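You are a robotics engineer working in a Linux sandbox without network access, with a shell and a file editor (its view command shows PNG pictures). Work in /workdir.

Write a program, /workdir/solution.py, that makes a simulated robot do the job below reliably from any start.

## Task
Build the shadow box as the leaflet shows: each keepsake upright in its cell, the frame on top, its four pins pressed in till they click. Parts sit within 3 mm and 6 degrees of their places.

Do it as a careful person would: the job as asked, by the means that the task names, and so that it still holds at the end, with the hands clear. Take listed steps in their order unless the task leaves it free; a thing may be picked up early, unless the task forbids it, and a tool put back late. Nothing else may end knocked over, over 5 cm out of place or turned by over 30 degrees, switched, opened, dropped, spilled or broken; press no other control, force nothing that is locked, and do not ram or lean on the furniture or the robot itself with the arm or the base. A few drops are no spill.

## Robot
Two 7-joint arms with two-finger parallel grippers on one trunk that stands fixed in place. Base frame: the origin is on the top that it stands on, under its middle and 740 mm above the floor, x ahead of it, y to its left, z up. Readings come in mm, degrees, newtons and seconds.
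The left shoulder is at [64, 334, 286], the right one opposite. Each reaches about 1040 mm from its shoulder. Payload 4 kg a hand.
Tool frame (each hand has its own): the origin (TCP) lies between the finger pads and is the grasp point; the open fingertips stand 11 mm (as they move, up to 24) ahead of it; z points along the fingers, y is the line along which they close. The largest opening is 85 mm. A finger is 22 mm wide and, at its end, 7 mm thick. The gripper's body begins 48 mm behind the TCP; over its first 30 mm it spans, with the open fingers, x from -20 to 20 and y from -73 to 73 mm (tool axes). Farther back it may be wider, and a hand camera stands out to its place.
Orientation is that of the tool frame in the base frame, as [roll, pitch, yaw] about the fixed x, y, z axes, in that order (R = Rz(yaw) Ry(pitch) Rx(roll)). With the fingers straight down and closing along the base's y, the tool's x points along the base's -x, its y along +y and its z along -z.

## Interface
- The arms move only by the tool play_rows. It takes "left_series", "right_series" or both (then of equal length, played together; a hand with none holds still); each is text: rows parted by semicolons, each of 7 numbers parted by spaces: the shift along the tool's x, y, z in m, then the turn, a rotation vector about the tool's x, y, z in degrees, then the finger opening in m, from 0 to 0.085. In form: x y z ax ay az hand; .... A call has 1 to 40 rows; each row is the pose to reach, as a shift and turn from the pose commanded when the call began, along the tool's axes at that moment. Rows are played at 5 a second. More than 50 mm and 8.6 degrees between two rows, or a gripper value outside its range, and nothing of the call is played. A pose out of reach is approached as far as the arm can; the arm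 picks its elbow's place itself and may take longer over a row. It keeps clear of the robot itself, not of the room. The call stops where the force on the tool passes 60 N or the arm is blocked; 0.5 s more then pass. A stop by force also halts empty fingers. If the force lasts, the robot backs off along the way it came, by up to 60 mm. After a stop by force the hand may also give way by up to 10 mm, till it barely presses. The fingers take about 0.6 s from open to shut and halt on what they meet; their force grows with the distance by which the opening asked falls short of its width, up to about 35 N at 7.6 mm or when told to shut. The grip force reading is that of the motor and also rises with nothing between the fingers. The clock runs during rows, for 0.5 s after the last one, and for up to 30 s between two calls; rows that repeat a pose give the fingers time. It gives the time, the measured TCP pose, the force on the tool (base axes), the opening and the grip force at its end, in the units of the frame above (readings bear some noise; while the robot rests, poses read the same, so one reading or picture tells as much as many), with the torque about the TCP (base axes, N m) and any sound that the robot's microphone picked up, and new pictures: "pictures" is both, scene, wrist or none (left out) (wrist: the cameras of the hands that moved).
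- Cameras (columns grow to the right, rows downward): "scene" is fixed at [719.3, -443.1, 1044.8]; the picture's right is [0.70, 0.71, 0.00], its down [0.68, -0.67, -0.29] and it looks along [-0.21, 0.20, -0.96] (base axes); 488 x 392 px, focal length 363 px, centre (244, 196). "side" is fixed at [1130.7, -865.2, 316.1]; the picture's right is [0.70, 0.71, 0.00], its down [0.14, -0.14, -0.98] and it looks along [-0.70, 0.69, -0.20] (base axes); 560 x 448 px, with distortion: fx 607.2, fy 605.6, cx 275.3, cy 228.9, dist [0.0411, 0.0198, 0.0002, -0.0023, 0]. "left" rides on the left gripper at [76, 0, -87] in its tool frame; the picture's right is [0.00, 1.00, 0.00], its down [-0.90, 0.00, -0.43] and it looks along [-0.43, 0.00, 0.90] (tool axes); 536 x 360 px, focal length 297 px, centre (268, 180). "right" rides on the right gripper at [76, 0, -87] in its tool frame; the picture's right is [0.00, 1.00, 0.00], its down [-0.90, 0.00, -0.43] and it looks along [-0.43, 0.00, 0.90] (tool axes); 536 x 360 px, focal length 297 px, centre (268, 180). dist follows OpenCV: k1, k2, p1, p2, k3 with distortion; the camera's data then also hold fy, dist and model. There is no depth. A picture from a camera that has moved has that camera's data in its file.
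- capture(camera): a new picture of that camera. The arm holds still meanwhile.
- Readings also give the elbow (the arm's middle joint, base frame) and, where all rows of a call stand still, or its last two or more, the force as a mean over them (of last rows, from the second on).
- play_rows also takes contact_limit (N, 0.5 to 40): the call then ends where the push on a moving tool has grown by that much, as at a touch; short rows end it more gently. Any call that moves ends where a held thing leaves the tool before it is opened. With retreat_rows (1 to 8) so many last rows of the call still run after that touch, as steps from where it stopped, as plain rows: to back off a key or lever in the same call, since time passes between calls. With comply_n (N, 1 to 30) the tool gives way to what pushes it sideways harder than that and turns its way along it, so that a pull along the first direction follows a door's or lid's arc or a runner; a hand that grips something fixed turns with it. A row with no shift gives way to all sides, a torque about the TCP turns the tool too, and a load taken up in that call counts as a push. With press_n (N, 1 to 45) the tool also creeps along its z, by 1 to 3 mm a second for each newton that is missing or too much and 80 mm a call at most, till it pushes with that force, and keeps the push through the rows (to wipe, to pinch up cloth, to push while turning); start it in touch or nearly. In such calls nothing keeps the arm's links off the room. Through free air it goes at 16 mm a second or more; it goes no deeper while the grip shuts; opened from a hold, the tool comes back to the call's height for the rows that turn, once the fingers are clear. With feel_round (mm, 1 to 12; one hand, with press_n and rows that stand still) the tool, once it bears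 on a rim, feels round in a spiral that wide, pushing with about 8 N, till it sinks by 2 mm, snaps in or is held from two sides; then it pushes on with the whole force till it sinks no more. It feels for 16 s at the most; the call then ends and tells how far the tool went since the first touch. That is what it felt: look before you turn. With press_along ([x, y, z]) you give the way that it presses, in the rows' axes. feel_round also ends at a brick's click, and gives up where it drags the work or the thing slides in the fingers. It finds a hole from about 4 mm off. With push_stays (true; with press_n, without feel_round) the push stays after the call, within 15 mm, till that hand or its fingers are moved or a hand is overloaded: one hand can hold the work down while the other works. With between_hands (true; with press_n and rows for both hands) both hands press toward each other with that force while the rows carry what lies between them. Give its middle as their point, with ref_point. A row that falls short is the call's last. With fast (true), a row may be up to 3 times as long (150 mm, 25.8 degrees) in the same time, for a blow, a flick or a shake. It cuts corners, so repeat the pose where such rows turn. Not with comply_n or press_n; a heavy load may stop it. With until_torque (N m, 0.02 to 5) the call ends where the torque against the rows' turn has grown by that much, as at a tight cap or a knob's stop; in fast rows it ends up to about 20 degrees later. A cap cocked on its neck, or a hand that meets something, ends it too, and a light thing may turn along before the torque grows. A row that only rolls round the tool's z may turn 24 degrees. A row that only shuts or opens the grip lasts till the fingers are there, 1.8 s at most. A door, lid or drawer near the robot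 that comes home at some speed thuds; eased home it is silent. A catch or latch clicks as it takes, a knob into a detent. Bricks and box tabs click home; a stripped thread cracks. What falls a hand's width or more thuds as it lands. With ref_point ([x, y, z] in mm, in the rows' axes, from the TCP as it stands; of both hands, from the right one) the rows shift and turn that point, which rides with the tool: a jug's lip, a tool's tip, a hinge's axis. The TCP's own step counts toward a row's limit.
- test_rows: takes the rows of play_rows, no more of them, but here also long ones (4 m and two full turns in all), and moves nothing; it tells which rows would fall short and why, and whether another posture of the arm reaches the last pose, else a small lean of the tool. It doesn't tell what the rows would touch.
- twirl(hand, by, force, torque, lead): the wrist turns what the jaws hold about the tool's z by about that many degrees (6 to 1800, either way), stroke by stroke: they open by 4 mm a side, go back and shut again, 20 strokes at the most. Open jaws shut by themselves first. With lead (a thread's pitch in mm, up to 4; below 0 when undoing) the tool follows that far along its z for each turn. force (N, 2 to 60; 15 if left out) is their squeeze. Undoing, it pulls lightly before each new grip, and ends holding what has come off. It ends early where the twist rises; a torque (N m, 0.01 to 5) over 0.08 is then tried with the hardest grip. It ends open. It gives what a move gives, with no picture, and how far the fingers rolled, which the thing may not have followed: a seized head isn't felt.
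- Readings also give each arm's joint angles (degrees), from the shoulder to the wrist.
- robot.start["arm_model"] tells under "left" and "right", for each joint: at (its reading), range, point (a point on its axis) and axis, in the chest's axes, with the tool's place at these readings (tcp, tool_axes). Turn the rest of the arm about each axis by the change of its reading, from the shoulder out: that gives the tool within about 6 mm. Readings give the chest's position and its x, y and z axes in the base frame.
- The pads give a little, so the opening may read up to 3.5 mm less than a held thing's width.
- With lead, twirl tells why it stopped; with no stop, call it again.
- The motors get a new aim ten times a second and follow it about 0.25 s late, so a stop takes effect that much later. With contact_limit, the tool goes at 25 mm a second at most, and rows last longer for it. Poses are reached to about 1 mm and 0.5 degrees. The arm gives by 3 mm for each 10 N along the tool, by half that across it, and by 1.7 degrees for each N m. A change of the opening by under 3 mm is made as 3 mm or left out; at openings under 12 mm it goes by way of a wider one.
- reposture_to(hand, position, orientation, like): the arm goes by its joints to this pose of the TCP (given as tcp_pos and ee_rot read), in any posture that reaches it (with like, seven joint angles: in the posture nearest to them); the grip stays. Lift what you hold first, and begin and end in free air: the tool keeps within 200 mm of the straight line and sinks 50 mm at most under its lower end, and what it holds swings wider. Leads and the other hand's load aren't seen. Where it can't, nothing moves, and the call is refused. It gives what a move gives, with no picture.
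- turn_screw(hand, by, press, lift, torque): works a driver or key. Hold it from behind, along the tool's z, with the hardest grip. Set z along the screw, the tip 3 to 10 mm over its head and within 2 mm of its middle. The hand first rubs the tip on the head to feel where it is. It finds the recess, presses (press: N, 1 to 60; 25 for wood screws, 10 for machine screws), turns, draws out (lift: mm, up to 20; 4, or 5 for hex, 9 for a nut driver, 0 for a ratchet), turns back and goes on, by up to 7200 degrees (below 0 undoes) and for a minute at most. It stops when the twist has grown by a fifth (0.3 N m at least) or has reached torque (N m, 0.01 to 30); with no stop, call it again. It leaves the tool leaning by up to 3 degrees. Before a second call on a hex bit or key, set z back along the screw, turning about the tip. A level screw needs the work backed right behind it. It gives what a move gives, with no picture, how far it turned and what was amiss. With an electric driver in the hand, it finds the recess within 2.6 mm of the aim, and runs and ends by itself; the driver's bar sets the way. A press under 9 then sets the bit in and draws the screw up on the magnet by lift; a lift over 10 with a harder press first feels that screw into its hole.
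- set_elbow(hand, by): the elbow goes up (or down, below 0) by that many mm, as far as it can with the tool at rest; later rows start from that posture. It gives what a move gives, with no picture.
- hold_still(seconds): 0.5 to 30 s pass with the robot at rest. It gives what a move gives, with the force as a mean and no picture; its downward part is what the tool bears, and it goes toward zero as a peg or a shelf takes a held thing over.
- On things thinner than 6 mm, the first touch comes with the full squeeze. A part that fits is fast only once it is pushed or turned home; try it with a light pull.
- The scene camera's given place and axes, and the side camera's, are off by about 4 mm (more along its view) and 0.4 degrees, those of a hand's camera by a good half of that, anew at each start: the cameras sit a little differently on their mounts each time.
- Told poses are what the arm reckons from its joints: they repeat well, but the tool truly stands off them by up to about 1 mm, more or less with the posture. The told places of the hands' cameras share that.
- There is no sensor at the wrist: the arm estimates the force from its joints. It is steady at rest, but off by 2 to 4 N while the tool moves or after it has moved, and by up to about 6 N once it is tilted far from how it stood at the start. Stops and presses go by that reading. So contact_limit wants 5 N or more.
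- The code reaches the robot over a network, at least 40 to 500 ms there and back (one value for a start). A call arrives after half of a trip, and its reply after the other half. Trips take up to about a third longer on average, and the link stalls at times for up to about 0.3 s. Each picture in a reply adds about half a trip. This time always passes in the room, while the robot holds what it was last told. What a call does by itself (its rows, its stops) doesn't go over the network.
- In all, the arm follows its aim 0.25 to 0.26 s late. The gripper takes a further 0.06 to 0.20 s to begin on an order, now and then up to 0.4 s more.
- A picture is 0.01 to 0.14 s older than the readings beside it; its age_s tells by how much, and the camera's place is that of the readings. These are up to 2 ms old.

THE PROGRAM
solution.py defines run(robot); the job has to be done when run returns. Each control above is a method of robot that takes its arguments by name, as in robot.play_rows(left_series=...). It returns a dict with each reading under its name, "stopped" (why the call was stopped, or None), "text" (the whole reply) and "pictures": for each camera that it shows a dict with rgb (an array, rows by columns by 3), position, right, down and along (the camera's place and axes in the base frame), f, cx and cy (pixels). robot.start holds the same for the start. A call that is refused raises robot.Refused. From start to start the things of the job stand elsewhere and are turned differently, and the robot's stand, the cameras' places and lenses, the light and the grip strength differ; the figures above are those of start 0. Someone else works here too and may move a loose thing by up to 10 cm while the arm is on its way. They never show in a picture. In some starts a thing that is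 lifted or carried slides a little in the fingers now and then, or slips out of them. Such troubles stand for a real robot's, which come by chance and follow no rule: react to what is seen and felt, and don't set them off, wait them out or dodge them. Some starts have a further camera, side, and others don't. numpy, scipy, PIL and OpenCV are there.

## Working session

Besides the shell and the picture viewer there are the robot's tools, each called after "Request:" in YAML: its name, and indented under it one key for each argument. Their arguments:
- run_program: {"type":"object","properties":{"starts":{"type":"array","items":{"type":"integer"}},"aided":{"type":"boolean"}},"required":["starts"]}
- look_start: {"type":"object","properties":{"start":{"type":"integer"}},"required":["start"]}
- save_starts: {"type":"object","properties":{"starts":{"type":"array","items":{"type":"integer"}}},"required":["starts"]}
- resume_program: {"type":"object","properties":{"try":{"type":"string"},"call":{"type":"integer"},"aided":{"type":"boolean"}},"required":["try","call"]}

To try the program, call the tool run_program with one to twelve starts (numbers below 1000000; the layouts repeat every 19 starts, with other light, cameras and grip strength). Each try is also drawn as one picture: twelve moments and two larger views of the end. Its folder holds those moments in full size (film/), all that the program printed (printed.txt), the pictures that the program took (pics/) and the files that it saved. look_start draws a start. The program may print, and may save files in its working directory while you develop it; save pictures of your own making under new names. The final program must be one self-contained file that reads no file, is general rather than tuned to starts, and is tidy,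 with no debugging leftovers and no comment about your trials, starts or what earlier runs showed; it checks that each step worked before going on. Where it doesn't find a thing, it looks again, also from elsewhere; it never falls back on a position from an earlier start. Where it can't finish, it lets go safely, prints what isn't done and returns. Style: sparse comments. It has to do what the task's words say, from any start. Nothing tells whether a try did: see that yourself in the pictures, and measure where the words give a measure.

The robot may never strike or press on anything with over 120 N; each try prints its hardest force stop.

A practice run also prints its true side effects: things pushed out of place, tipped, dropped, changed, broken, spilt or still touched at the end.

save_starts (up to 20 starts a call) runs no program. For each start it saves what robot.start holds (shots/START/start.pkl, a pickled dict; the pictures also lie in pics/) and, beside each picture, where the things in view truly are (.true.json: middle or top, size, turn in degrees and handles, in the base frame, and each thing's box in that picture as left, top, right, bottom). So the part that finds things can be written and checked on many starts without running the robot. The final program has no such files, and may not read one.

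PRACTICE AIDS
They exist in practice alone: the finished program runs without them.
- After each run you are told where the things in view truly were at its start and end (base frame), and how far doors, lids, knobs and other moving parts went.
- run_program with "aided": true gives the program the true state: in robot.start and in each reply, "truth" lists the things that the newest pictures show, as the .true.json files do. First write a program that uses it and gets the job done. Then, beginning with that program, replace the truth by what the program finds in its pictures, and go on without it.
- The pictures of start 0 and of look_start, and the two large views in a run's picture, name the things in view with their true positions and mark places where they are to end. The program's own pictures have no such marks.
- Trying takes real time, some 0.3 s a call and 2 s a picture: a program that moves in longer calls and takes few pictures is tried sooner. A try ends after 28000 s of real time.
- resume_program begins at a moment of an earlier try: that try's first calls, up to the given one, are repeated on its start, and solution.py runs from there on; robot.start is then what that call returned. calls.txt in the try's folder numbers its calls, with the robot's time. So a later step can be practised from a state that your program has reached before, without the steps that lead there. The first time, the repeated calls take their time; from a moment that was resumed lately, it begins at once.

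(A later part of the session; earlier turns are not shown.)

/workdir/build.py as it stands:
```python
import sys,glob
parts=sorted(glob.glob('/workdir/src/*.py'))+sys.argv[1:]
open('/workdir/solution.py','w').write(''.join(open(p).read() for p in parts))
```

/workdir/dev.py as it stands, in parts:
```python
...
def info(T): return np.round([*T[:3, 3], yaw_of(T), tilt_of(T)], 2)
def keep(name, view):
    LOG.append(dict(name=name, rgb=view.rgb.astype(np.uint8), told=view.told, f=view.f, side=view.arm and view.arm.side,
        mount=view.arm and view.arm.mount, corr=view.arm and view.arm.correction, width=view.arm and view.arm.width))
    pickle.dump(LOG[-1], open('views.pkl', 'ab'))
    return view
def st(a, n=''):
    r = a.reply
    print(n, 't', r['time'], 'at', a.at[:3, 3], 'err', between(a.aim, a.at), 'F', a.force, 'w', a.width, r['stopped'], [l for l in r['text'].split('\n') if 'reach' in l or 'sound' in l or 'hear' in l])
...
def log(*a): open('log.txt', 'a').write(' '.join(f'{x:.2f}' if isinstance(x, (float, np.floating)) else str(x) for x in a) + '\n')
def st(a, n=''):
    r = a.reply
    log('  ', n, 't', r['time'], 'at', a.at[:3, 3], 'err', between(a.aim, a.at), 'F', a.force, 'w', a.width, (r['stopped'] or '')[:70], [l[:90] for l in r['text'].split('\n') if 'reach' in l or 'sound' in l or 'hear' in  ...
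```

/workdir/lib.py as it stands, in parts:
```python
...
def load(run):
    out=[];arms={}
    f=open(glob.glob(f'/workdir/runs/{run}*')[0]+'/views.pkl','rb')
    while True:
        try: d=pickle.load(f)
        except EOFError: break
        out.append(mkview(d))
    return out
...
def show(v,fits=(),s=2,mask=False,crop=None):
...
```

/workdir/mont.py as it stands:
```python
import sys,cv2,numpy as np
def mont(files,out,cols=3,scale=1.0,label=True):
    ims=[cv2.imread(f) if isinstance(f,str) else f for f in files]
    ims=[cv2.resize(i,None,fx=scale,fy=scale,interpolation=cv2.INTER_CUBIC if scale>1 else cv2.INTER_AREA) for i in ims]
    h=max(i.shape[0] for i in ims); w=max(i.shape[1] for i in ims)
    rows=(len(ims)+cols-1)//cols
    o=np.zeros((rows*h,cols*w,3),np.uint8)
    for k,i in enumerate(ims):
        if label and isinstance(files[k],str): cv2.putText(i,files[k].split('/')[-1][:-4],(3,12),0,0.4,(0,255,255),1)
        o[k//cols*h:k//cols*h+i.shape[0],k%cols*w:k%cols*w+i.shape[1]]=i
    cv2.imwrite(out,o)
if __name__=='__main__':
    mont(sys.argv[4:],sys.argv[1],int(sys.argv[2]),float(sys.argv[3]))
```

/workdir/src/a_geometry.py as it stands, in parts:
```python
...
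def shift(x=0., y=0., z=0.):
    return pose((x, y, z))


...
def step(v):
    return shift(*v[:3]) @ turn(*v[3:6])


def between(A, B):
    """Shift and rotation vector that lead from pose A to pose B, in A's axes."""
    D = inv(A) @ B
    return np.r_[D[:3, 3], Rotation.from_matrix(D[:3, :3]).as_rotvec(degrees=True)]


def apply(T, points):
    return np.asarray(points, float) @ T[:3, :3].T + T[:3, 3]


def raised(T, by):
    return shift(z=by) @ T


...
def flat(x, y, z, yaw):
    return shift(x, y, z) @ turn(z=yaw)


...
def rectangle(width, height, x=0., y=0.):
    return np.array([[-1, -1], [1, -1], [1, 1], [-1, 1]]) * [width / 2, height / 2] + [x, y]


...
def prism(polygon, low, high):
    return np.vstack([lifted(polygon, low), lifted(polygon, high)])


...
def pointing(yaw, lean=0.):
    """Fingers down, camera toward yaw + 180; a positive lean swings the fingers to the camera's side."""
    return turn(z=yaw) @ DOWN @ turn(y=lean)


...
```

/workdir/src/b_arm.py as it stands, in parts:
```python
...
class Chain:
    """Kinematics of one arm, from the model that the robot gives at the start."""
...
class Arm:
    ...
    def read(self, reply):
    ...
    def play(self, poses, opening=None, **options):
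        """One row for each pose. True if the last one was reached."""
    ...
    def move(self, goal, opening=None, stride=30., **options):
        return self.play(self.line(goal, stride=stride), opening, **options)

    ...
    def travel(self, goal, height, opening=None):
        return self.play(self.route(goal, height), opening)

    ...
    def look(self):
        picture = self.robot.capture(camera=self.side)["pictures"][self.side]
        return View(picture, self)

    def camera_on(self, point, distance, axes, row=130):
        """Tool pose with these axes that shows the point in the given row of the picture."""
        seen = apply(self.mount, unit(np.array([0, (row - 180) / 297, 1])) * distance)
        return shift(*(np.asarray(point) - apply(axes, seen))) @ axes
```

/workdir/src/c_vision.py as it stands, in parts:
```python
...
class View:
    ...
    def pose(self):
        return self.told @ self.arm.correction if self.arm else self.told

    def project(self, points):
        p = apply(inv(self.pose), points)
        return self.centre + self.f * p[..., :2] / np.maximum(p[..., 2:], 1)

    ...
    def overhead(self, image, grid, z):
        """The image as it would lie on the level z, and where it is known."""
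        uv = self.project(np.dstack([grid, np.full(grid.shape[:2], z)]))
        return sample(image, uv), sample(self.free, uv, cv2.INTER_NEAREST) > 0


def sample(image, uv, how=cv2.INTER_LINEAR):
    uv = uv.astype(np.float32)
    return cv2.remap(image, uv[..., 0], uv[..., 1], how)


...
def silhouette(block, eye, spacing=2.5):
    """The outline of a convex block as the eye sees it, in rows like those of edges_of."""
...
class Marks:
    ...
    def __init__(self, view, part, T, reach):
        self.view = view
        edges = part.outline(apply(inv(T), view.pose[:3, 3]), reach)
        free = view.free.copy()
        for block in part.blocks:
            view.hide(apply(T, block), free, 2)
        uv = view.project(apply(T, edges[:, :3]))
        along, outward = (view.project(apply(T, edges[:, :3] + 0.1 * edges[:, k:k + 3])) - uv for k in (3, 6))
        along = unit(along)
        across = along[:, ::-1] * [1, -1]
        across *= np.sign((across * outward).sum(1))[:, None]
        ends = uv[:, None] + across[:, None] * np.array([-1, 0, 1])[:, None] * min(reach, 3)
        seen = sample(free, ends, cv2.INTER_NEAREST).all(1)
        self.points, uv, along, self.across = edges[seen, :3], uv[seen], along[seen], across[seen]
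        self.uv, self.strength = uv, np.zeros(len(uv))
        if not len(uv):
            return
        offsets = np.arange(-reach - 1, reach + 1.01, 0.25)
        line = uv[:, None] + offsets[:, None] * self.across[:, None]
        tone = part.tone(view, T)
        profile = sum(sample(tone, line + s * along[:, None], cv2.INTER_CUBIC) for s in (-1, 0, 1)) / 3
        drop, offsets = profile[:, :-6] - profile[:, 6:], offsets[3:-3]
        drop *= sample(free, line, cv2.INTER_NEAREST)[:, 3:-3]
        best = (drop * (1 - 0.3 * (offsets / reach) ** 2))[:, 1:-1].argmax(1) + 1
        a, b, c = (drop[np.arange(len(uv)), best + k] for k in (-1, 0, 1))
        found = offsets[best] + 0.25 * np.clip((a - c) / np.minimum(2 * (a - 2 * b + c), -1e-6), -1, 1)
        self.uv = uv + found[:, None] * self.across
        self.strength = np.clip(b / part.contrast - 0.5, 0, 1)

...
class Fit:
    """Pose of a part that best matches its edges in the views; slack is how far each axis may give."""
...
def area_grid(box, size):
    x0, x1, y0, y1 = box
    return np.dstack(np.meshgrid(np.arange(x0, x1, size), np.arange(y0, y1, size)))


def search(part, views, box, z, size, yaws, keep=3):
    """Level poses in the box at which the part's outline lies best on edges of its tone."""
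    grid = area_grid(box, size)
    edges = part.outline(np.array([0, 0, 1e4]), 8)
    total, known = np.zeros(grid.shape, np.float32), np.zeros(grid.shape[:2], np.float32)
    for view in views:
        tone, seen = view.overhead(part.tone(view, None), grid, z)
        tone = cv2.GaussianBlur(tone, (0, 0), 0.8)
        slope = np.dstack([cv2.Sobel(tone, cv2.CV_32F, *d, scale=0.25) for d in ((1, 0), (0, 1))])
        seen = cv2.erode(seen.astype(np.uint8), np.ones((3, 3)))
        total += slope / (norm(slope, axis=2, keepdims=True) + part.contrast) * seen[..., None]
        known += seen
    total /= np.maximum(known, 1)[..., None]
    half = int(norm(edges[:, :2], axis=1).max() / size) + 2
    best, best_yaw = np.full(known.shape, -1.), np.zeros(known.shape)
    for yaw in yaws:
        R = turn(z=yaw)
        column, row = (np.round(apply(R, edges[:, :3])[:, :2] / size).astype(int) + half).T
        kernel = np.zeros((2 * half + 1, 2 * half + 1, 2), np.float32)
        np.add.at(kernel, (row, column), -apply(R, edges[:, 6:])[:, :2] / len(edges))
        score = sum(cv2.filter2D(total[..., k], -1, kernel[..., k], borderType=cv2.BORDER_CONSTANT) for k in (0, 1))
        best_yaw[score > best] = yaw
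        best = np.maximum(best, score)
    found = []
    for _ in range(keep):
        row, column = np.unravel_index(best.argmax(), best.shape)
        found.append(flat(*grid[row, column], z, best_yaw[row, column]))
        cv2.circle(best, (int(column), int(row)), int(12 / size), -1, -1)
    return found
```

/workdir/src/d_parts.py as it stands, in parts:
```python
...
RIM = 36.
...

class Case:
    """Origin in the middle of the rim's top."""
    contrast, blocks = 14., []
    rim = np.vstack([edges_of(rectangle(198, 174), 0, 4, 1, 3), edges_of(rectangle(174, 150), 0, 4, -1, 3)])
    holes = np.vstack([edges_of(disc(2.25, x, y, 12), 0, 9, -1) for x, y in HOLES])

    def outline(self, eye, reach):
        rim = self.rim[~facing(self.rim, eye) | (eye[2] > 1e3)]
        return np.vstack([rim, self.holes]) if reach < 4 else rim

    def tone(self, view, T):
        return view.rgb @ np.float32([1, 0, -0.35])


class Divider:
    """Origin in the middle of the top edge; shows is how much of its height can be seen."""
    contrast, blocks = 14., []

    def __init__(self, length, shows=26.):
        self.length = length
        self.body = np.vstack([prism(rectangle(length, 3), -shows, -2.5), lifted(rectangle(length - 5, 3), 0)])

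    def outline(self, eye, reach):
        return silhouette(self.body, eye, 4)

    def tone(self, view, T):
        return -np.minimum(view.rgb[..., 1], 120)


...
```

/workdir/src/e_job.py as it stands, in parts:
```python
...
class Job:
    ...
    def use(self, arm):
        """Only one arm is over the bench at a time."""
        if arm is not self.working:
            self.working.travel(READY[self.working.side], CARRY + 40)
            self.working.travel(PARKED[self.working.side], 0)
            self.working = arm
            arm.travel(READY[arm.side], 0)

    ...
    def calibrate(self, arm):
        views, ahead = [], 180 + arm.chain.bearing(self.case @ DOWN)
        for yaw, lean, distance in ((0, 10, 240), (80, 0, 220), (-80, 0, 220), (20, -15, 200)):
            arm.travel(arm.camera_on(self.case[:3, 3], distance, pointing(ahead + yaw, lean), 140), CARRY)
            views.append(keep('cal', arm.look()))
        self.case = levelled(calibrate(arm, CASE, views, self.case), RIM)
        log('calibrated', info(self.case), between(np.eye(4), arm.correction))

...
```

Request:
run_program:
  starts: [11]

```text
start 11: the program ran to its end; ended at 192 s after 82 calls; force stops 0; side effects: none; picture: runs/016_start11/film.png
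truly, at the start (base frame, mm): keepsake case middle [505.0, -208.0, 18.0], turned 100.0 degrees; lighthouse tile middle [248.0, -205.0, 19.0], turned -3.0 degrees; star tile middle [333.0, -128.0, 17.0], turned 0.0 degrees; boat tile middle [163.0, -282.0, 18.0], turned 3.0 degrees; compass tile middle [112.0, -105.0, 15.0], turned 57.0 degrees; heart tile middle [333.0, -282.0, 18.0], turned 2.0 degrees; bottle tile middle [248.0, -128.0, 18.0], turned -2.0 degrees; house tile middle [248.0, -282.0, 18.0], turned 1.0 degrees; photo tile middle [333.0, -205.0, 17.0], turned -3.0 degrees; spool tile middle [163.0, -205.0, 20.0], turned 0.0 degrees; long divider middle [739.0, -339.0, 17.0], turned -2.0 degrees; short divider middle [742.0, -273.0, 17.0], turned -2.0 degrees; long divider middle [741.0, -306.0, 17.0], turned -2.0 degrees; short divider middle [744.0, -240.0, 17.0], turned -2.0 degrees; glazed frame middle [748.0, -129.0, 20.0], turned -2.0 degrees; corner pin middle [183.0, -107.0, 15.0], turned -110.0 degrees
truly, at the end (base frame, mm): keepsake case middle [507.0, -210.0, 18.0], turned 99.0 degrees; lighthouse tile middle [248.0, -205.0, 19.0], turned -3.0 degrees; star tile middle [333.0, -128.0, 17.0], turned 0.0 degrees; boat tile middle [163.0, -282.0, 18.0], turned 3.0 degrees; compass tile middle [112.0, -105.0, 15.0], turned 57.0 degrees; heart tile middle [333.0, -282.0, 18.0], turned 2.0 degrees; bottle tile middle [248.0, -128.0, 18.0], turned -2.0 degrees; house tile middle [248.0, -282.0, 18.0], turned 1.0 degrees; photo tile middle [333.0, -205.0, 17.0], turned -3.0 degrees; spool tile middle [163.0, -205.0, 20.0], turned 0.0 degrees; long divider middle [532.0, -205.0, 19.0], turned 99.0 degrees; short divider middle [511.0,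 -238.0, 19.0], turned -171.0 degrees; long divider middle [482.0, -214.0, 19.0], turned 99.0 degrees; short divider middle [502.0, -180.0, 19.0], turned 9.0 degrees; glazed frame middle [748.0, -131.0, 20.0], turned -2.0 degrees; corner pin middle [183.0, -107.0, 15.0], turned -110.0 degrees
```

```bash
cd /workdir; grep -v "^dividers\|   at\|gripped" runs/016*/log.txt
```

```text
case [ 503.65 -208.5    33.94   99.59    0.03] 0.99
calibrated [ 504.62 -209.52   36.     99.75    0.  ] [ 1.14 -2.01 -2.36 -0.12  0.07 -0.12]
  in hand [-1.12  0.58 -0.    0.    0.    0.27] 1.00
  case moved [ 0.46 -0.15 -0.03  0.01  0.02  0.01] 1.00 134.00
   (3, -2.2, 14) far [ 0.18  1.33 -0.53] near [ 0.18  2.23 -1.44] F [ 1.3 -0.7  3. ] M [ 0.11 -0.08  0.09]
   (2.6, -3.6, 0) far [ 0.17  2.65 -3.65] near [ 0.17  2.65 -3.41] F [0.2 0.2 0.1] M [-0.12 -0.08  0.01]
   (1.9, -6, 0) far [ 0.3   2.22 -6.05] near [ 0.3   2.23 -5.81] F [-0.4 -0.2  0. ] M [-0.08 -0.18  0.08]
   down t 75.50 at [ 479.9 -215.4   43.6] err [ 0.03 -0.18  0.01 -0.01  0.02 -0.  ] F [-0.4 -1.1  1.4] w 2.70 stopped in row 13 (right hand): the force on the tool changed by as mu 
  in hand [-0.85  0.56  0.    0.    0.    0.27] 1.00
  case moved [-0.61 -0.28  0.27 -0.01  0.01  0.03] 1.00 131.00
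   (3, -2.2, 14) far [ 0.47  2.64 -1.75] near [ 0.47  2.39 -2.61] F [ 0.9 -0.9  1.5] M [ 0.04 -0.08  0.1 ]
   (2.6, -3.6, 0) far [ 0.73  2.95 -3.53] near [ 0.73  2.74 -3.64] F [-0.6  0.4 -0.3] M [-0.13 -0.14  0.03]
   (1.9, -6, 0) far [ 0.42  2.18 -5.84] near [ 0.42  2.08 -5.94] F [0.3 1.  0.1] M [-0.32 -0.01  0.16]
   down t 112.90 at [ 530.9 -207.2   43.3] err [ 0.65  0.2  -0.84  0.02  0.33 -0.06] F [-0.5 -1.3  3. ] w 2.70  
  in hand [-1.    0.54  0.    0.   -0.    0.3 ] 0.89
  case moved [-0.44 -0.4  -0.19 -0.02  0.01  0.04] 1.00 129.00
   (3, -2.2, 14) far [ 0.35  2.18 -0.45] near [ 0.35  2.62 -0.58] F [-0.2 -1.7  5.7] M [-0.02  0.32 -0.07]
   (2.6, -3.6, 0) far [ 0.44  3.65 -3.16] near [ 0.44  3.65 -3.94] F [0.3 0.  0.4] M [ 0.    0.03 -0.06]
   (1.9, -6, 0) far [ 0.19  2.56 -6.2 ] near [ 0.19  2.57 -6.71] F [0.1 0.5 0.3] M [0.08 0.08 0.1 ]
   down t 147.00 at [ 498.6 -181.    43.8] err [ 0.89 -0.35 -1.52  0.13  0.28  0.05] F [ 0.1 -0.9  4. ] w 2.70  
  in hand [-0.67  0.62  0.    0.   -0.    0.23] 0.41
  case moved [-0.39 -0.77  0.07  0.01 -0.01 -0.07] 1.00 127.00
   (3, -2.2, 14) far [-0.26  2.04 -2.36] near [-0.26  2.03 -2.  ] F [-0.8  1.4 -0.1] M [ 0.01 -0.03  0.19]
   (2.6, -3.6, 0) far [-0.25  2.19 -3.72] near [-0.25  2.5  -3.46] F [-0.5  0.3 -0.2] M [-0.03 -0.01  0.02]
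   (1.9, -6, 0) far [-0.04  1.75 -5.82] near [-0.04  1.97 -5.55] F [-0.4 -1.5  0.2] M [-0.12 -0.04  0.11]
   down t 187.80 at [ 514.3 -237.9   43.4] err [-0.12  0.66 -1.34  0.01  0.1   0.13] F [0.2 0.1 2.9] w 2.70  
```

```bash
cd /workdir
cat > exp.py <<'EOF'
def run(robot):
    job = Job(robot); R, L = job.right, job.left
    job.case = flat(507, -210, RIM, 99)
    job.use(L); job.calibrate(L)
    for name, p in dict(lighthouse=(248,-205), star=(333,-128), boat=(163,-282), compass=(112,-105), heart=(333,-282), bottle=(248,-128), house=(248,-282), photo=(333,-205), spool=(163,-205)).items():
        for yaw, lean, d in ((90, 22, 150), (90, -20, 170), (180, -20, 170)):
            if name == 'compass' and yaw == 180: yaw = 45
            L.travel(L.camera_on((*p, 15), d, pointing(yaw, lean), 150), 0); st(L); keep(name, L.look())
EOF
python3 build.py dev.py exp.py
```

```text
(no output)
```

Request:
resume_program:
  try: "016_start11"
  call: 81

```text
start 11: the program crashed; ended at 192 s after 0 calls; force stops 0; side effects: none; picture: runs/017_start11/film.png
truly, at the start (base frame, mm): keepsake case middle [505.0, -208.0, 18.0], turned 100.0 degrees; lighthouse tile middle [248.0, -205.0, 19.0], turned -3.0 degrees; star tile middle [333.0, -128.0, 17.0], turned 0.0 degrees; boat tile middle [163.0, -282.0, 18.0], turned 3.0 degrees; compass tile middle [112.0, -105.0, 15.0], turned 57.0 degrees; heart tile middle [333.0, -282.0, 18.0], turned 2.0 degrees; bottle tile middle [248.0, -128.0, 18.0], turned -2.0 degrees; house tile middle [248.0, -282.0, 18.0], turned 1.0 degrees; photo tile middle [333.0, -205.0, 17.0], turned -3.0 degrees; spool tile middle [163.0, -205.0, 20.0], turned 0.0 degrees; long divider middle [739.0, -339.0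, 17.0], turned -2.0 degrees; short divider middle [742.0, -273.0, 17.0], turned -2.0 degrees; long divider middle [741.0, -306.0, 17.0], turned -2.0 degrees; short divider middle [744.0, -240.0, 17.0], turned -2.0 degrees; glazed frame middle [748.0, -129.0, 20.0], turned -2.0 degrees; corner pin middle [183.0, -107.0, 15.0], turned -110.0 degrees
truly, at the end (base frame, mm): keepsake case middle [507.0, -210.0, 18.0], turned 99.0 degrees; lighthouse tile middle [248.0, -205.0, 19.0], turned -3.0 degrees; star tile middle [333.0, -128.0, 17.0], turned 0.0 degrees; boat tile middle [163.0, -282.0, 18.0], turned 3.0 degrees; compass tile middle [112.0, -105.0, 15.0], turned 57.0 degrees; heart tile middle [333.0, -282.0, 18.0], turned 2.0 degrees; bottle tile middle [248.0, -128.0, 18.0], turned -2.0 degrees; house tile middle [248.0, -282.0, 18.0], turned 1.0 degrees; photo tile middle [333.0, -205.0, 17.0], turned -3.0 degrees; spool tile middle [163.0, -205.0, 20.0], turned 0.0 degrees; long divider middle [532.0, -205.0, 19.0], turned 99.0 degrees; short divider middle [511.0, -238.0, 19.0], turned -171.0 degrees; long divider middle [482.0, -214.0, 19.0], turned 99.0 degrees; short divider middle [502.0, -180.0, 19.0], turned 9.0 degrees; glazed frame middle [748.0, -131.0, 20.0], turned -2.0 degrees; corner pin middle [183.0, -107.0, 15.0], turned -110.0 degrees
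Traceback (most recent call last):
  File "solution.py", line 735, in run
    job = Job(robot); R, L = job.right, job.left
  File "solution.py", line 580, in __init__
    self.left, self.right = Arm(robot, "left"), Arm(robot, "right")
                            ~~~^^^^^^^^^^^^^^^
  File "solution.py", line 178, in __init__
    self.mount = inv(self.at) @ camera_pose(robot.start["pictures"][side])
                                            ~~~~~~~~~~~~~~~~~~~~~~~^^^^^^
KeyError: 'left'
```

```bash
cd /workdir; grep -v "F \[.*w 1[0-9.]*  $" runs/017*/log.txt | cut -c1-250
```

```text
grep: runs/017*/log.txt: No such file or directory
```

```bash
cd /workdir; cat >> dev.py <<'EOF'
class Counting:
    """dev: counts calls so that checkpoints can be resumed"""
    def __init__(self, robot, n=0): self.r, self.n = robot, n
    def __getattr__(self, k):
        v = getattr(self.r, k)
        if k in ('start', 'Refused'): return v
        def f(**kw):
            self.n += 1
            return v(**kw)
        return f
def checkpoint(job, name):
    robot = job.robot
    job.robot = job.left.robot = job.right.robot = None
    d = dict(job.__dict__); d['left'], d['right'] = dict(job.left.__dict__), dict(job.right.__dict__); d['working'] = job.working.side
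    d.pop('views', None)
    for s in ('left', 'right'): d[s].pop('reply'); d[s].pop('chain')
    pickle.dump((robot.n, d), open(f'cp_{name}.pkl', 'wb')); log('CHECKPOINT', name, 'call', robot.n)
    job.robot = job.left.robot = job.right.robot = robot
def restore(robot, run, name):
    import glob
    n, d = pickle.load(open(glob.glob(f'/workdir/runs/{run}_*/cp_{name}.pkl')[0], 'rb'))
    job = Job.__new__(Job); job.__dict__.update(d); job.robot = Counting(robot, n)
    for s in ('left', 'right'):
        a = Arm.__new__(Arm); a.__dict__.update(d[s]); a.robot = job.robot; a.chain = Chain(robot.start, s); a.reply = robot.start; setattr(job, s, a)
    job.working = getattr(job, d['working'])
    return job
EOF
sed -i 's/^    job = Job(robot); R, L = job.right, job.left/    robot.start["pictures"] = {s: robot.capture(camera=s)["pictures"][s] for s in ("left", "right")}\n    job = Job(Counting(robot, 83)); R, L = job.right, job.left/; s/job.use(L); job.calibrate(L)/job.calibrate(R); job.use(L); job.calibrate(L); checkpoint(job, "div")/' exp.py; python3 build.py dev.py exp.py
```

```text
(no output)
```

Request:
resume_program:
  try: "016_start11"
  call: 81

```text
start 11: the program ran to its end; ended at 334 s after 75 calls; force stops 0; side effects: none; picture: runs/018_start11/film.png
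truly, at the start (base frame, mm): keepsake case middle [505.0, -208.0, 18.0], turned 100.0 degrees; lighthouse tile middle [248.0, -205.0, 19.0], turned -3.0 degrees; star tile middle [333.0, -128.0, 17.0], turned 0.0 degrees; boat tile middle [163.0, -282.0, 18.0], turned 3.0 degrees; compass tile middle [112.0, -105.0, 15.0], turned 57.0 degrees; heart tile middle [333.0, -282.0, 18.0], turned 2.0 degrees; bottle tile middle [248.0, -128.0, 18.0], turned -2.0 degrees; house tile middle [248.0, -282.0, 18.0], turned 1.0 degrees; photo tile middle [333.0, -205.0, 17.0], turned -3.0 degrees; spool tile middle [163.0, -205.0, 20.0], turned 0.0 degrees; long divider middle [739.0, -339.0, 17.0], turned -2.0 degrees; short divider middle [742.0, -273.0, 17.0], turned -2.0 degrees; long divider middle [741.0, -306.0, 17.0], turned -2.0 degrees; short divider middle [744.0, -240.0, 17.0], turned -2.0 degrees; glazed frame middle [748.0, -129.0, 20.0], turned -2.0 degrees; corner pin middle [183.0, -107.0, 15.0], turned -110.0 degrees
truly, at the end (base frame, mm): keepsake case middle [507.0, -210.0, 18.0], turned 99.0 degrees; lighthouse tile middle [248.0, -205.0, 19.0], turned -3.0 degrees; star tile middle [333.0, -128.0, 17.0], turned 0.0 degrees; boat tile middle [163.0, -282.0, 18.0], turned 3.0 degrees; compass tile middle [112.0, -105.0, 15.0], turned 57.0 degrees; heart tile middle [333.0, -282.0, 18.0], turned 2.0 degrees; bottle tile middle [248.0, -128.0, 18.0], turned -2.0 degrees; house tile middle [248.0, -282.0, 18.0], turned 1.0 degrees; photo tile middle [333.0, -205.0, 17.0], turned -3.0 degrees; spool tile middle [158.0, -164.0, 20.0], turned 4.0 degrees; long divider middle [532.0, -205.0, 19.0], turned 99.0 degrees; short divider middle [511.0,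 -238.0, 19.0], turned -171.0 degrees; long divider middle [482.0, -214.0, 19.0], turned 99.0 degrees; short divider middle [502.0, -180.0, 19.0], turned 9.0 degrees; glazed frame middle [748.0, -131.0, 20.0], turned -2.0 degrees; corner pin middle [119.0, -52.0, 9.0], turned 153.0 degrees
```

```bash
cd /workdir; grep -v "F \[.*w 1[0-9.]*  $" runs/018*/log.txt | cut -c1-250; head -3 runs/018*/calls.txt; tail -1 runs/018*/calls.txt
```

```text
calibrated [ 506.58 -210.46   36.     99.55    0.  ] [ 1.39 -2.   -2.43 -0.12 -0.04 -0.04]
calibrated [ 506.51 -209.58   36.     99.35    0.  ] [-0.4  -0.96  6.44  0.07  0.13  0.1 ]
CHECKPOINT div call 102
    t 243.10 at [ 248.4 -161.3   55.2] err [-0.24 -0.19  0.09  0.06  0.1   0.09] F [ 0.3 -1.3 -0.5] w 85.30  
    t 245.90 at [ 249.4 -212.3   90.1] err [-0.32 -1.17 -0.5  -0.23  0.3  -0.09] F [ 0.4  0.1 -3.2] w 85.30  
    t 250.40 at [ 256.3 -204.3   90. ] err [ 0.65 -0.47 -0.74 -0.    0.1  -0.  ] F [-0.5 -2.   1. ] w 85.30  
    t 254.70 at [334.  -85.2  55.3] err [ 0.63 -0.79  0.33  0.22  0.3   0.18] F [ 0.4 -1.5 -0.7] w 85.30  
    t 257.40 at [ 334.1 -134.8   89.1] err [-0.45 -0.87  0.62 -0.03  0.1   0.19] F [-0.7 -1.  -1. ] w 85.30  
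    t 261.80 at [ 341.3 -127.3   89.4] err [ 0.86 -0.47 -0.18 -0.2   0.1   0.  ] F [-1.6 -0.6  0.2] w 85.30  
    t 266.10 at [ 163.8 -238.5   55.3] err [-0.02 -0.59  0.07 -0.01  0.4   0.28] F [ 1.2 -1.3  0.9] w 85.30  
    t 268.60 at [ 163.4 -269.2   76.6] err [-0.  0.  0. -0. -0. -0.] F [-0.7 -0.6 -1.2] w 85.30  ['left hand out of reach, approached as far as the arm can: row 4 (row 4: the arm would meet']
    t 270.10 at [ 163.5 -269.1   76.5] err [ 0. -0.  0. -0. -0. -0.] F [-0.7 -0.6 -1.1] w 85.30  ['left hand out of reach, approached as far as the arm can: row 1 (row 1: the arm would meet']
    t 271.70 at [ 161.5 -259.1   75.8] err [ 0.  0.  0. -0.  0.  0.] F [-0.3 -1.8 -1.1] w 85.30  ['left hand out of reach, approached as far as the arm can: row 1 (row 1: the arm would meet']
    t 273.20 at [ 161.7 -259.5   75.6] err [ 0.  0.  0. -0.  0.  0.] F [-0.4 -1.8 -0.9] w 85.30  ['left hand out of reach, approached as far as the arm can: row 1 (row 1: the arm would meet']
    t 274.80 at [ 161.7 -259.5   75.7] err [ 0.  0.  0. -0.  0.  0.] F [-0.4 -1.8 -1. ] w 85.30  ['left hand out of reach, approached as far as the arm can: row 1 (row 1: the arm would meet']
    t 277.20 at [ 332.6 -238.9   55.3] err [ 0.35  0.61  0.22 -0.08  0.2   0.19] F [-0.7 -0.8 -0.5] w 85.30  
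    t 280.80 at [ 332.4 -278.8   83.4] err [-0.  0.  0. -0.  0.  0.] F [ 0.2 -1.7 -2. ] w 85.30  ['left hand out of reach, approached as far as the arm can: row 6 (row 6: joint 4 at its end']
    t 285.30 at [ 340.3 -282.1   89.3] err [-0.05  0.33  0.26  0.17 -0.2   0.19] F [ 0.8 -2.6 -2.6] w 85.30  
    t 289.80 at [248.9 -84.7  56.1] err [ 0.47 -0.69 -0.6  -0.19  0.1   0.46] F [ 0.5 -2.1 -0.4] w 85.30  
    t 292.50 at [ 248.6 -135.    89.9] err [-0.53 -0.37 -0.2   0.   -0.1   0.28] F [ 0.9 -0.7 -2.2] w 85.30  
    t 296.90 at [ 255.9 -127.1   90. ] err [ 0.28 -0.67 -0.61  0.13 -0.1   0.09] F [-0.4  0.1  0.5] w 85.30  
    t 301.30 at [ 248.  -238.    54.9] err [-0.63  0.21  0.25 -0.07 -0.2   0.19] F [ 0.  -0.7  0. ] w 85.30  
    t 304.70 at [ 247.5 -284.9   87. ] err [-0. -0. -0.  0.  0. -0.] F [-0.6 -0.5 -1.4] w 85.30  ['left hand out of reach, approached as far as the arm can: row 6 (row 6: the arm is stretch']
    t 309.10 at [ 255.8 -281.7   89.5] err [ 0.35 -0.07 -0.1  -0.04  0.1  -0.38] F [-0.8 -0.7 -1.5] w 85.30  
    t 313.50 at [ 332.6 -161.7   55.3] err [ 0.17  0.61  0.15 -0.22  0.1  -0.19] F [ 0.7 -1.8 -0.3] w 85.30  
    t 316.40 at [ 333.4 -211.7   89.7] err [-0.75 -0.17  0.09 -0.17 -0.1  -0.47] F [-1.1 -0.7 -1.4] w 85.30  
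    t 320.90 at [ 340.8 -204.1   89. ] err [ 0.52 -0.67  0.37 -0.13  0.   -0.09] F [ 0.2 -1.1 -0.5] w 85.30  
    t 325.90 at [ 163.3 -161.8   55.3] err [ 0.26 -0.09  0.18 -0.03  0.   -0.19] F [ 0.9 -1.  -2.2] w 85.30  
    t 328.70 at [ 163.  -212.3   89.3] err [-0.05  0.23  0.26 -0.07 -0.1  -0.19] F [-0.4 -1.9 -1.4] w 85.30  
    t 333.10 at [ 171.1 -205.    89.6] err [ 0.6   0.23 -0.3  -0.27 -0.2  -0.47] F [-0.5 -1.4 -0.9] w 85.30  
1 1.3 s play_rows
2 9.8 s reposture_to
3 15.6 s reposture_to
156 333.5 s capture
```

```bash
cd /workdir; grep -h "out of reach" runs/018*/trace.txt | sed 's/F \[.*approached as far as the arm can//' | cut -c1-300; cat > t1.py <<'EOF'
from lib import *
V=load('018')[8:]
mont([show(V[i],s=2,crop=(168,60,368,240)) for i in range(0,27,3)]+[show(V[-1],s=1,crop=(68,0,468,360))],'v/a.png',5,0.8)
EOF
python3 t1.py
```

```text
239.1 left at [ 511.5 -204.7  153.7] rot [177.4, 0.5, -109.6] q [ 49.1  75.4 -15.7   2.2  14.7 104.9  59.7] : row 4 (row 4: joint 4 at its end (1 is at the shoulder); short by 3.0 mm and 6.0 degrees)']
268.6 left at [ 163.4 -269.2   76.6] rot [179.8, 3.7, -90.0] q [81.4 55.3  2.4 61.1 -1.7 67.3 10.8] : row 4 (row 4: the arm would meet the robot's body; short by 3.0 mm and 2.0 degrees)"]
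270.1 left at [ 163.5 -269.1   76.5] rot [179.8, 3.6, -90.0] q [81.3 55.2  2.4 61.2 -1.7 67.1 10.8] : row 1 (row 1: the arm would meet the robot's body; short by 1.0 mm and 7.0 degrees)"]
271.7 left at [ 161.5 -259.1   75.8] rot [180.0, 2.5, -90.0] q [81.4 53.1  2.3 66.2 -1.5 63.2 10.8] : row 1 (row 1: the arm would meet the other arm; short by 25.0 mm and 3.0 degrees)']
273.2 left at [ 161.7 -259.5   75.6] rot [180.0, 2.5, -90.0] q [81.4 53.1  2.3 66.  -1.5 63.3 10.8] : row 1 (row 1: the arm would meet the other arm; short by 31.0 mm and 4.0 degrees)']
274.8 left at [ 161.7 -259.5   75.7] rot [180.0, 2.5, -90.0] q [81.4 53.1  2.3 66.  -1.5 63.3 10.8] : row 1 (row 1: the arm would meet the other arm; short by 20.0 mm and 6.0 degrees)']
280.8 left at [ 332.4 -278.8   83.4] rot [-179.9, 12.4, -89.8] q [ 68.1  80.5   4.4   3.7   0.6 107.2  23. ] : row 6 (row 6: joint 4 at its end (1 is at the shoulder); short by 12.0 mm and 8.0 degrees)']
304.7 left at [ 247.5 -284.9   87. ] rot [-179.9, 16.5, -90.4] q [ 75.2  79.1   3.2   7.4   1.6 109.3  16.5] : row 6 (row 6: the arm is stretched; short by 5.0 mm and 4.0 degrees)']
```

View /workdir/v/a.png

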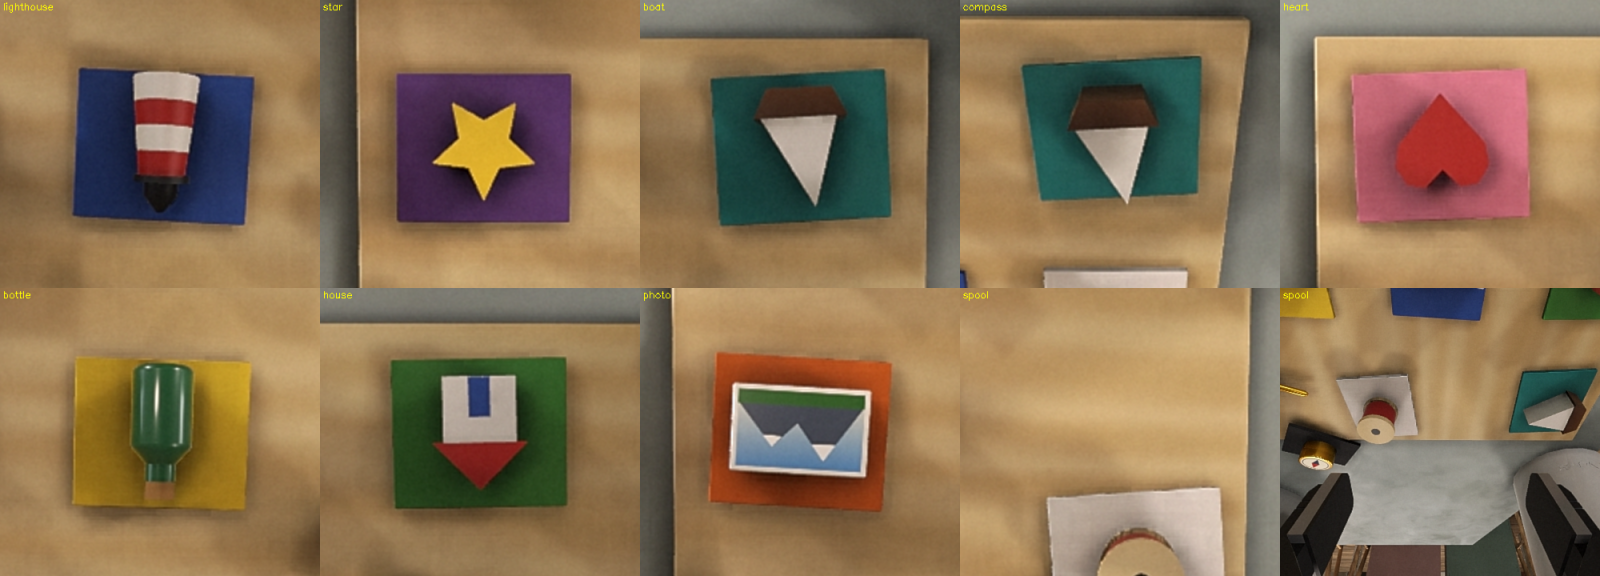

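```bash
cd /workdir
cat > exp.py <<'EOF'
def run(robot):
    job = restore(robot, '018', 'div'); R, L = job.right, job.left
    rng = np.random.default_rng(0)
    def err(a, g): return between(g @ shift(z=24), a.at @ shift(z=24))
    for arm, base in ((L, shift(470, -150, 100) @ pointing(100, 10)), (R, shift(520, -220, 100) @ pointing(200, 10))):
        job.use(arm); arm.travel(base, 100)
        for mode in ('same', 'dither', 'integ'):
            for k in range(4):
                g = base @ step(np.r_[rng.normal(0, .7, 2), 0, 0, 0, 0]) if mode == 'same' else base @ step(np.r_[rng.normal(0, 8, 2), 0, 0, 0, rng.normal(0, 5)])
                arm.move(g @ step([6, 6, -10, 0, 0, 2]))
                if mode == 'dither':
                    t = np.arange(20)
                    arm.play([g @ step((1 - i / 20) * np.array([1.6 * np.sin(i * np.pi / 2), 1.6 * np.cos(i * np.pi / 2), 1.2 * np.sin(i * np.pi / 2 + .8), .4 * np.sin(i * np.pi / 2), .4 * np.cos(i * np.pi / 2), .6 * np.sin(i * np.pi / 2)])) for i in t] + [g])
                else: arm.move(g, stride=4)
                e = [err(arm, g)]
                if mode == 'integ':
                    for _ in range(4):
                        arm.move(arm.aim @ shift(*(-0.6 * e[-1][:3]))); e.append(err(arm, g))
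                    log(arm.side, mode, *[x[:3] for x in e])
                    arm.move(raised(arm.aim, -6), stride=2); log('      after descent', err(arm, raised(g, -6))[:3])
                elif mode == 'dither':
                    arm.move(raised(arm.aim, -6), stride=2); log(arm.side, mode, e[0], 'after descent', err(arm, raised(g, -6))[:3])
                else:
                    arm.read(arm.robot.hold_still(seconds=2)); log(arm.side, mode, e[0], 'later', err(arm, g)[:3])
EOF
python3 build.py dev.py exp.py
```

```text
(no output)
```

Request:
resume_program:
  try: "018_start11"
  call: 102

```text
start 11: the program ran to its end; ended at 432 s after 109 calls; force stops 0; side effects: none; picture: runs/019_start11/film.png
truly, at the start (base frame, mm): keepsake case middle [505.0, -208.0, 18.0], turned 100.0 degrees; lighthouse tile middle [248.0, -205.0, 19.0], turned -3.0 degrees; star tile middle [333.0, -128.0, 17.0], turned 0.0 degrees; boat tile middle [163.0, -282.0, 18.0], turned 3.0 degrees; compass tile middle [112.0, -105.0, 15.0], turned 57.0 degrees; heart tile middle [333.0, -282.0, 18.0], turned 2.0 degrees; bottle tile middle [248.0, -128.0, 18.0], turned -2.0 degrees; house tile middle [248.0, -282.0, 18.0], turned 1.0 degrees; photo tile middle [333.0, -205.0, 17.0], turned -3.0 degrees; spool tile middle [163.0, -205.0, 20.0], turned 0.0 degrees; long divider middle [739.0, -339.0, 17.0], turned -2.0 degrees; short divider middle [742.0, -273.0, 17.0], turned -2.0 degrees; long divider middle [741.0, -306.0, 17.0], turned -2.0 degrees; short divider middle [744.0, -240.0, 17.0], turned -2.0 degrees; glazed frame middle [748.0, -129.0, 20.0], turned -2.0 degrees; corner pin middle [183.0, -107.0, 15.0], turned -110.0 degrees
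truly, at the end (base frame, mm): keepsake case middle [507.0, -210.0, 18.0], turned 99.0 degrees; lighthouse tile middle [248.0, -205.0, 19.0], turned -3.0 degrees; star tile middle [333.0, -128.0, 17.0], turned 0.0 degrees; boat tile middle [163.0, -282.0, 18.0], turned 3.0 degrees; compass tile middle [112.0, -105.0, 15.0], turned 57.0 degrees; heart tile middle [333.0, -282.0, 18.0], turned 2.0 degrees; house tile middle [248.0, -282.0, 18.0], turned 1.0 degrees; photo tile middle [333.0, -205.0, 17.0], turned -3.0 degrees; spool tile middle [163.0, -205.0, 20.0], turned 0.0 degrees; long divider middle [532.0, -205.0, 19.0], turned 99.0 degrees; short divider middle [511.0, -238.0, 19.0], turned -171.0 degrees; long divider middle [482.0, -214.0, 19.0], turned 99.0 degrees; short divider middle [502.0, -180.0, 19.0], turned 9.0 degrees; glazed frame middle [748.0, -131.0, 20.0], turned -2.0 degrees; corner pin middle [367.0, -28.0, 15.0], turned 107.0 degrees; frame board middle [745.0, -199.0, 6.0], turned -2.0 degrees
```

```bash
cd /workdir; cat runs/019*/log.txt | cut -c1-250
```

```text
left same [-0.18 -1.25  0.69  0.07  0.    0.2 ] later [ 0.18 -1.23  0.35]
left same [ 0.15 -1.24  0.3   0.13  0.1  -0.2 ] later [ 0.48 -1.19  0.16]
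left same [ 0.3  -0.72  0.17  0.1   0.2  -0.  ] later [ 0.38 -0.64  0.19]
left same [ 0.08 -0.81  0.57  0.07  0.1   0.2 ] later [ 0.31 -0.68  0.31]
left dither [ 0.19 -0.61  0.13 -0.21  0.32 -0.23] after descent [ 0.55 -0.81  0.7 ]
left dither [ 0.39 -1.05  0.11 -0.07  0.2  -0.19] after descent [ 0.31 -1.15  0.7 ]
left dither [ 0.51 -0.74  0.04 -0.03  0.11  0.06] after descent [ 0.22 -0.69  0.2 ]
left dither [ 0.41 -1.25  0.24  0.02  0.14 -0.19] after descent [-0.07 -0.98  0.27]
left integ [ 0.61 -0.82  0.42] [ 0.61 -0.85  0.42] [-0.15 -0.23 -0.22] [-0.21 -0.13 -0.03] [-0.19 -0.13 -0.12]
      after descent [-0.01  0.44  0.42]
left integ [ 0.13 -1.05  0.93] [ 0.34 -1.04 -0.26] [ 0.3   0.37 -0.26] [0.06 0.24 0.1 ] [0.17 0.26 0.02]
      after descent [-0.51  0.55  0.1 ]
left integ [ 0.59 -0.65  0.85] [ 0.75 -0.67  0.48] [-0.22 -0.4  -0.81] [-0.29 -0.27  0.6 ] [-0.02 -0.24 -0.37]
      after descent [-0.44  0.65  0.08]
left integ [ 0.13 -0.26  0.74] [ 0.1  -0.49  0.22] [ 0.09 -0.49  0.32] [ 0.1  -0.49  0.22] [-0.38 -0.05 -1.08]
      after descent [-0.03  0.18 -0.61]
right same [ 0.52  0.29 -0.03  0.02  0.   -0.1 ] later [0.41 0.25 0.05]
right same [-0.22 -0.05 -0.21 -0.02 -0.1   0.1 ] later [-0.21  0.04 -0.51]
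right same [ 0.18  0.8  -0.35 -0.2  -0.   -0.  ] later [ 0.31  0.84 -0.53]
right same [ 0.3   0.43  0.36  0.1  -0.1   0.  ] later [ 0.46  0.46 -0.02]
right dither [ 0.52 -0.07  0.05 -0.2  -0.03  0.07] after descent [ 0.46 -0.1  -0.17]
right dither [ 0.56  0.54 -0.41 -0.19 -0.19 -0.2 ] after descent [ 0.78  0.2  -0.27]
right dither [ 0.71  0.06 -0.26 -0.12  0.02 -0.34] after descent [ 0.81  0.08 -0.24]
right dither [ 0.52  0.29 -0.18  0.06 -0.04  0.03] after descent [ 0.21 -0.48  0.27]
right integ [0.24 0.05 0.15] [ 0.43  0.24 -0.12] [ 0.43  0.24 -0.12] [-0.47  0.33 -0.18] [ 0.52  0.06 -0.11]
      after descent [ 0.56 -0.44  0.4 ]
right integ [0.18 0.2  0.08] [ 0.22  0.11 -0.01] [ 0.22  0.11 -0.01] [ 0.22  0.11 -0.01] [ 0.22  0.11 -0.01]
      after descent [-0.2  -0.13 -0.19]
right integ [ 1.15 -0.18  0.05] [ 0.27  0.21 -0.21] [ 0.29  0.11 -0.1 ] [ 0.31  0.11 -0.2 ] [-0.13  0.24 -0.28]
      after descent [-0.81 -0.4   0.51]
right integ [0.81 0.22 0.01] [ 0.29  0.63 -0.49] [ 0.03 -0.53 -0.03] [ 0.16 -0.49 -0.21] [ 0.53  0.2  -0.24]
      after descent [ 0.25  0.49 -0.09]
```

```bash
cd /workdir
python3 - <<'EOF'
p='src/c_vision.py'; s=open(p).read()
old=s[s.index("        tone = part.tone(view, T)\n        profile"):s.index("        drop *= sample")]
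new='''        profile = sum(sample(view.rgb, line + s * along[:, None], cv2.INTER_CUBIC) for s in (-1, 0, 1)) / 3
        drop, offsets = part.edge(profile[:, :-6], profile[:, 6:]), offsets[3:-3]
'''
s=s.replace(old,new)
s=s.replace("tone, seen = view.overhead(part.tone(view, None), grid, z)","tone, seen = view.overhead(part.tone(view.rgb), grid, z)")
open(p,'w').write(s)
p='src/d_parts.py'; s=open(p).read()
s=s.replace('''class Case:
    """Origin in the middle of the rim's top."""
    contrast, blocks = 14., []
''','''class Part:
    """The tone falls across the outline, going outward; blocks hide what lies behind them."""
    contrast, blocks = 14., []

    def edge(self, inner, outer):
        return self.tone(inner) - self.tone(outer)


class Case(Part):
    """Origin in the middle of the rim's top."""
''')
s=s.replace('''    def tone(self, view, T):
        return view.rgb @ np.float32([1, 0, -0.35])''','''    def tone(self, rgb):
        return rgb @ np.float32([1, 0, -0.35])''')
s=s.replace('class Divider:','class Divider(Part):').replace("    contrast, blocks = 14., []\n\n    def __init__(self, length","\n    def __init__(self, length")
s=s.replace('''    def tone(self, view, T):
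        return -np.minimum(view.rgb[..., 1], 120)''','''    def tone(self, rgb):
        return -np.minimum(rgb[..., 1], 120)''')
open(p,'w').write(s)
EOF
cat > t1.py <<'EOF'
from lib import *
V=load('018')[8:]
L5=pickle.load(open('runs/005_start1/log.pkl','rb')); print(type(L5), len(L5), L5[0].keys() if isinstance(L5[0],dict) else [type(x) for x in L5[0]])
class P(Part):
    contrast=10.
    def __init__(s,t): s.body=prism(rectangle(54,46),-t,0)
    def outline(s,eye,reach): return silhouette(s.body,eye,2.5)
    def edge(s,i,o): return norm(i-o,axis=-1)
for k,(n,p,yaw) in enumerate([('lighthouse',(248,-205),-3),('star',(333,-128),0),('boat',(163,-282),3),None and 0 or ('x',(0,0),0),('heart',(333,-282),2),('bottle',(248,-128),-2),('house',(248,-282),1),('photo',(333,-205),-3)]):
    if n=='x': continue
    vs=V[3*k:3*k+3]
    o=[]
    for t in (1.5,2,3,4):
        f=Fit(P(t),vs,flat(*p,11,yaw),[3,3,3,.1,.1,3],(4,2,2)); o.append((t,round(f.pose[2,3],2),round(f.share,2)))
    c=np.median(sample(vs[0].rgb,vs[0].project(apply(f.pose,[[x,y,0] for x in (-24,24) for y in range(-20,21,4)]))[None])[0],0)
    print(n,info(f.pose),o,c)
EOF
python3 t1.py
```

```text
<class 'list'> 15 [<class 'str'>, <class 'dict'>]
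lighthouse [ 247.9  -205.14   10.97   -2.96    0.06] [(1.5, np.float64(10.77), np.float32(0.91)), (2, np.float64(10.97), np.float32(0.88)), (3, np.float64(11.14), np.float32(0.72)), (4, np.float64(10.97), np.float32(0.71))] [34.09 47.91 89.84]
star [ 333.01 -128.26   11.     -0.26    0.08] [(1.5, np.float64(10.82), np.float32(0.9)), (2, np.float64(10.98), np.float32(0.94)), (3, np.float64(11.1), np.float32(0.82)), (4, np.float64(11.0), np.float32(0.75))] [84.03 50.65 94.43]
boat [ 162.99 -281.89   10.78    2.89    0.07] [(1.5, np.float64(10.75), np.float32(0.99)), (2, np.float64(10.79), np.float32(0.99)), (3, np.float64(10.76), np.float32(0.93)), (4, np.float64(10.78), np.float32(0.78))] [31.24 78.85 72.14]
heart [ 332.95 -282.2    10.78    2.08    0.05] [(1.5, np.float64(10.8), np.float32(0.71)), (2, np.float64(10.8), np.float32(0.72)), (3, np.float64(10.85), np.float32(0.73)), (4, np.float64(10.78), np.float32(0.68))] [194.99 103.17 115.6 ]
bottle [ 248.05 -127.92   10.97   -2.19    0.04] [(1.5, np.float64(10.85), np.float32(0.75)), (2, np.float64(10.92), np.float32(0.78)), (3, np.float64(11.04), np.float32(0.74)), (4, np.float64(10.97), np.float32(0.66))] [161.37 121.55  28.63]
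house [ 248.   -282.03   10.74    1.05    0.05] [(1.5, np.float64(10.54), np.float32(0.93)), (2, np.float64(10.76), np.float32(0.93)), (3, np.float64(10.88), np.float32(0.8)), (4, np.float64(10.74), np.float32(0.76))] [42.31 73.38 30.05]
photo [ 332.86 -204.97   12.48   -3.06    0.06] [(1.5, np.float64(10.4), np.float32(0.77)), (2, np.float64(10.75), np.float32(0.75)), (3, np.float64(11.53), np.float32(0.65)), (4, np.float64(12.48), np.float32(0.46))] [141.67  58.57  21.06]
```

```bash
cd /workdir; cat > t2.py <<'EOF'
from lib import *
V=load('018')[8:]
L5=pickle.load(open('runs/005_start1/log.pkl','rb')); print([x[0] for x in L5], L5[0][1].keys())
class P(Part):
    contrast=10.
    def __init__(s,t): s.body=prism(rectangle(54,46),-t,0)
    def outline(s,eye,reach): return silhouette(s.body,eye,2.5)
    def edge(s,i,o): return norm(i-o,axis=-1)
def v5(i):
    d=L5[i][1]; return View(d['pictures']['left'] if 'pictures' in d else d)
S={}
for k,(n,p,yaw) in enumerate([('lighthouse',(248,-205),-3),('star',(333,-128),0),('boat',(163,-282),3),('x',(0,0),0),('heart',(333,-282),2),('bottle',(248,-128),-2),('house',(248,-282),1),('photo',(333,-205),-3)]):
    if n=='x': continue
    vs=V[3*k:3*k+3]; f=Fit(P(2.3),vs,flat(*p,10.7,yaw),[3,3,.3,.1,.1,3],(4,2,2)); S[n]=[(v,f.pose) for v in vs]
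vs=V[25:27]; f=Fit(P(2.3),vs,flat(158,-164,10.7,4),[3,3,.3,.1,.1,3],(4,2,2)); S['spool']=[(v,f.pose) for v in vs]; print(f.share)
S['compass']=[]
for i in (0,1):
    v=v5(i); g=max((Fit(P(2.3),[v],g,[3,3,3,.5,.5,3]) for g in [flat(x,y,10.7,a) for x in range(200,270,8) for y in range(-140,-70,8) for a in range(-135,-45,15)][::3]),key=lambda f:f.count); print(info(g.pose),g.share); S['compass'].append((v,g.pose))
pickle.dump({n:[(v.rgb,v.pose,v.f,T) for v,T in s] for n,s in S.items()},open('tiles.pkl','wb'))
H=dict(lighthouse=9.5,star=15.5,boat=16.5,compass=14.5,heart=16.5,bottle=9,house=17.5,photo=15.5,spool=21.5)
ims=[]
for n,s in S.items():
    v,T=s[0]; g=area_grid((-28,28,-24,24),1/7)[::-1]
    im=sample(v.rgb,v.project(apply(T,np.dstack([g,np.full(g.shape[:2],H[n])]))),cv2.INTER_CUBIC).clip(0,255).astype(np.uint8)[...,::-1].copy()
    for x in range(-25,26,5):
        for y in range(-20,21,5): cv2.circle(im,((x+28)*7,(24-y)*7),2 if x*y==0 else 1,(255,255,0),-1)
    ims.append(im)
mont(ims,'v/a.png',4,1)
EOF
python3 t2.py
```

```text
['compass', 'compass', 'light', 'light', 'house', 'house', 'boat', 'boat', 'spool', 'spool', 'pin', 'pin', 'bottle', 'bottle', 'case'] dict_keys(['stopped', 'text', 'time', 'left_tcp_pos', 'left_ee_rot', 'left_force', 'left_moment', 'left_grip_width', 'left_grip_force', 'left_joint angles', 'left_elbow', 'right_tcp_pos', 'right_ee_rot', 'right_force', 'right_moment', 'right_grip_width', 'right_grip_force', 'right_joint angles', 'right_elbow', "left joints allow a turn about the tool's z of", 'chest position', 'chest axes', 'pictures'])
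0.569879
[ 215.11 -129.36   14.48  -92.41    0.12] 1.0
[ 216.32 -127.16   13.42  -92.41    0.08] 0.9230769
```

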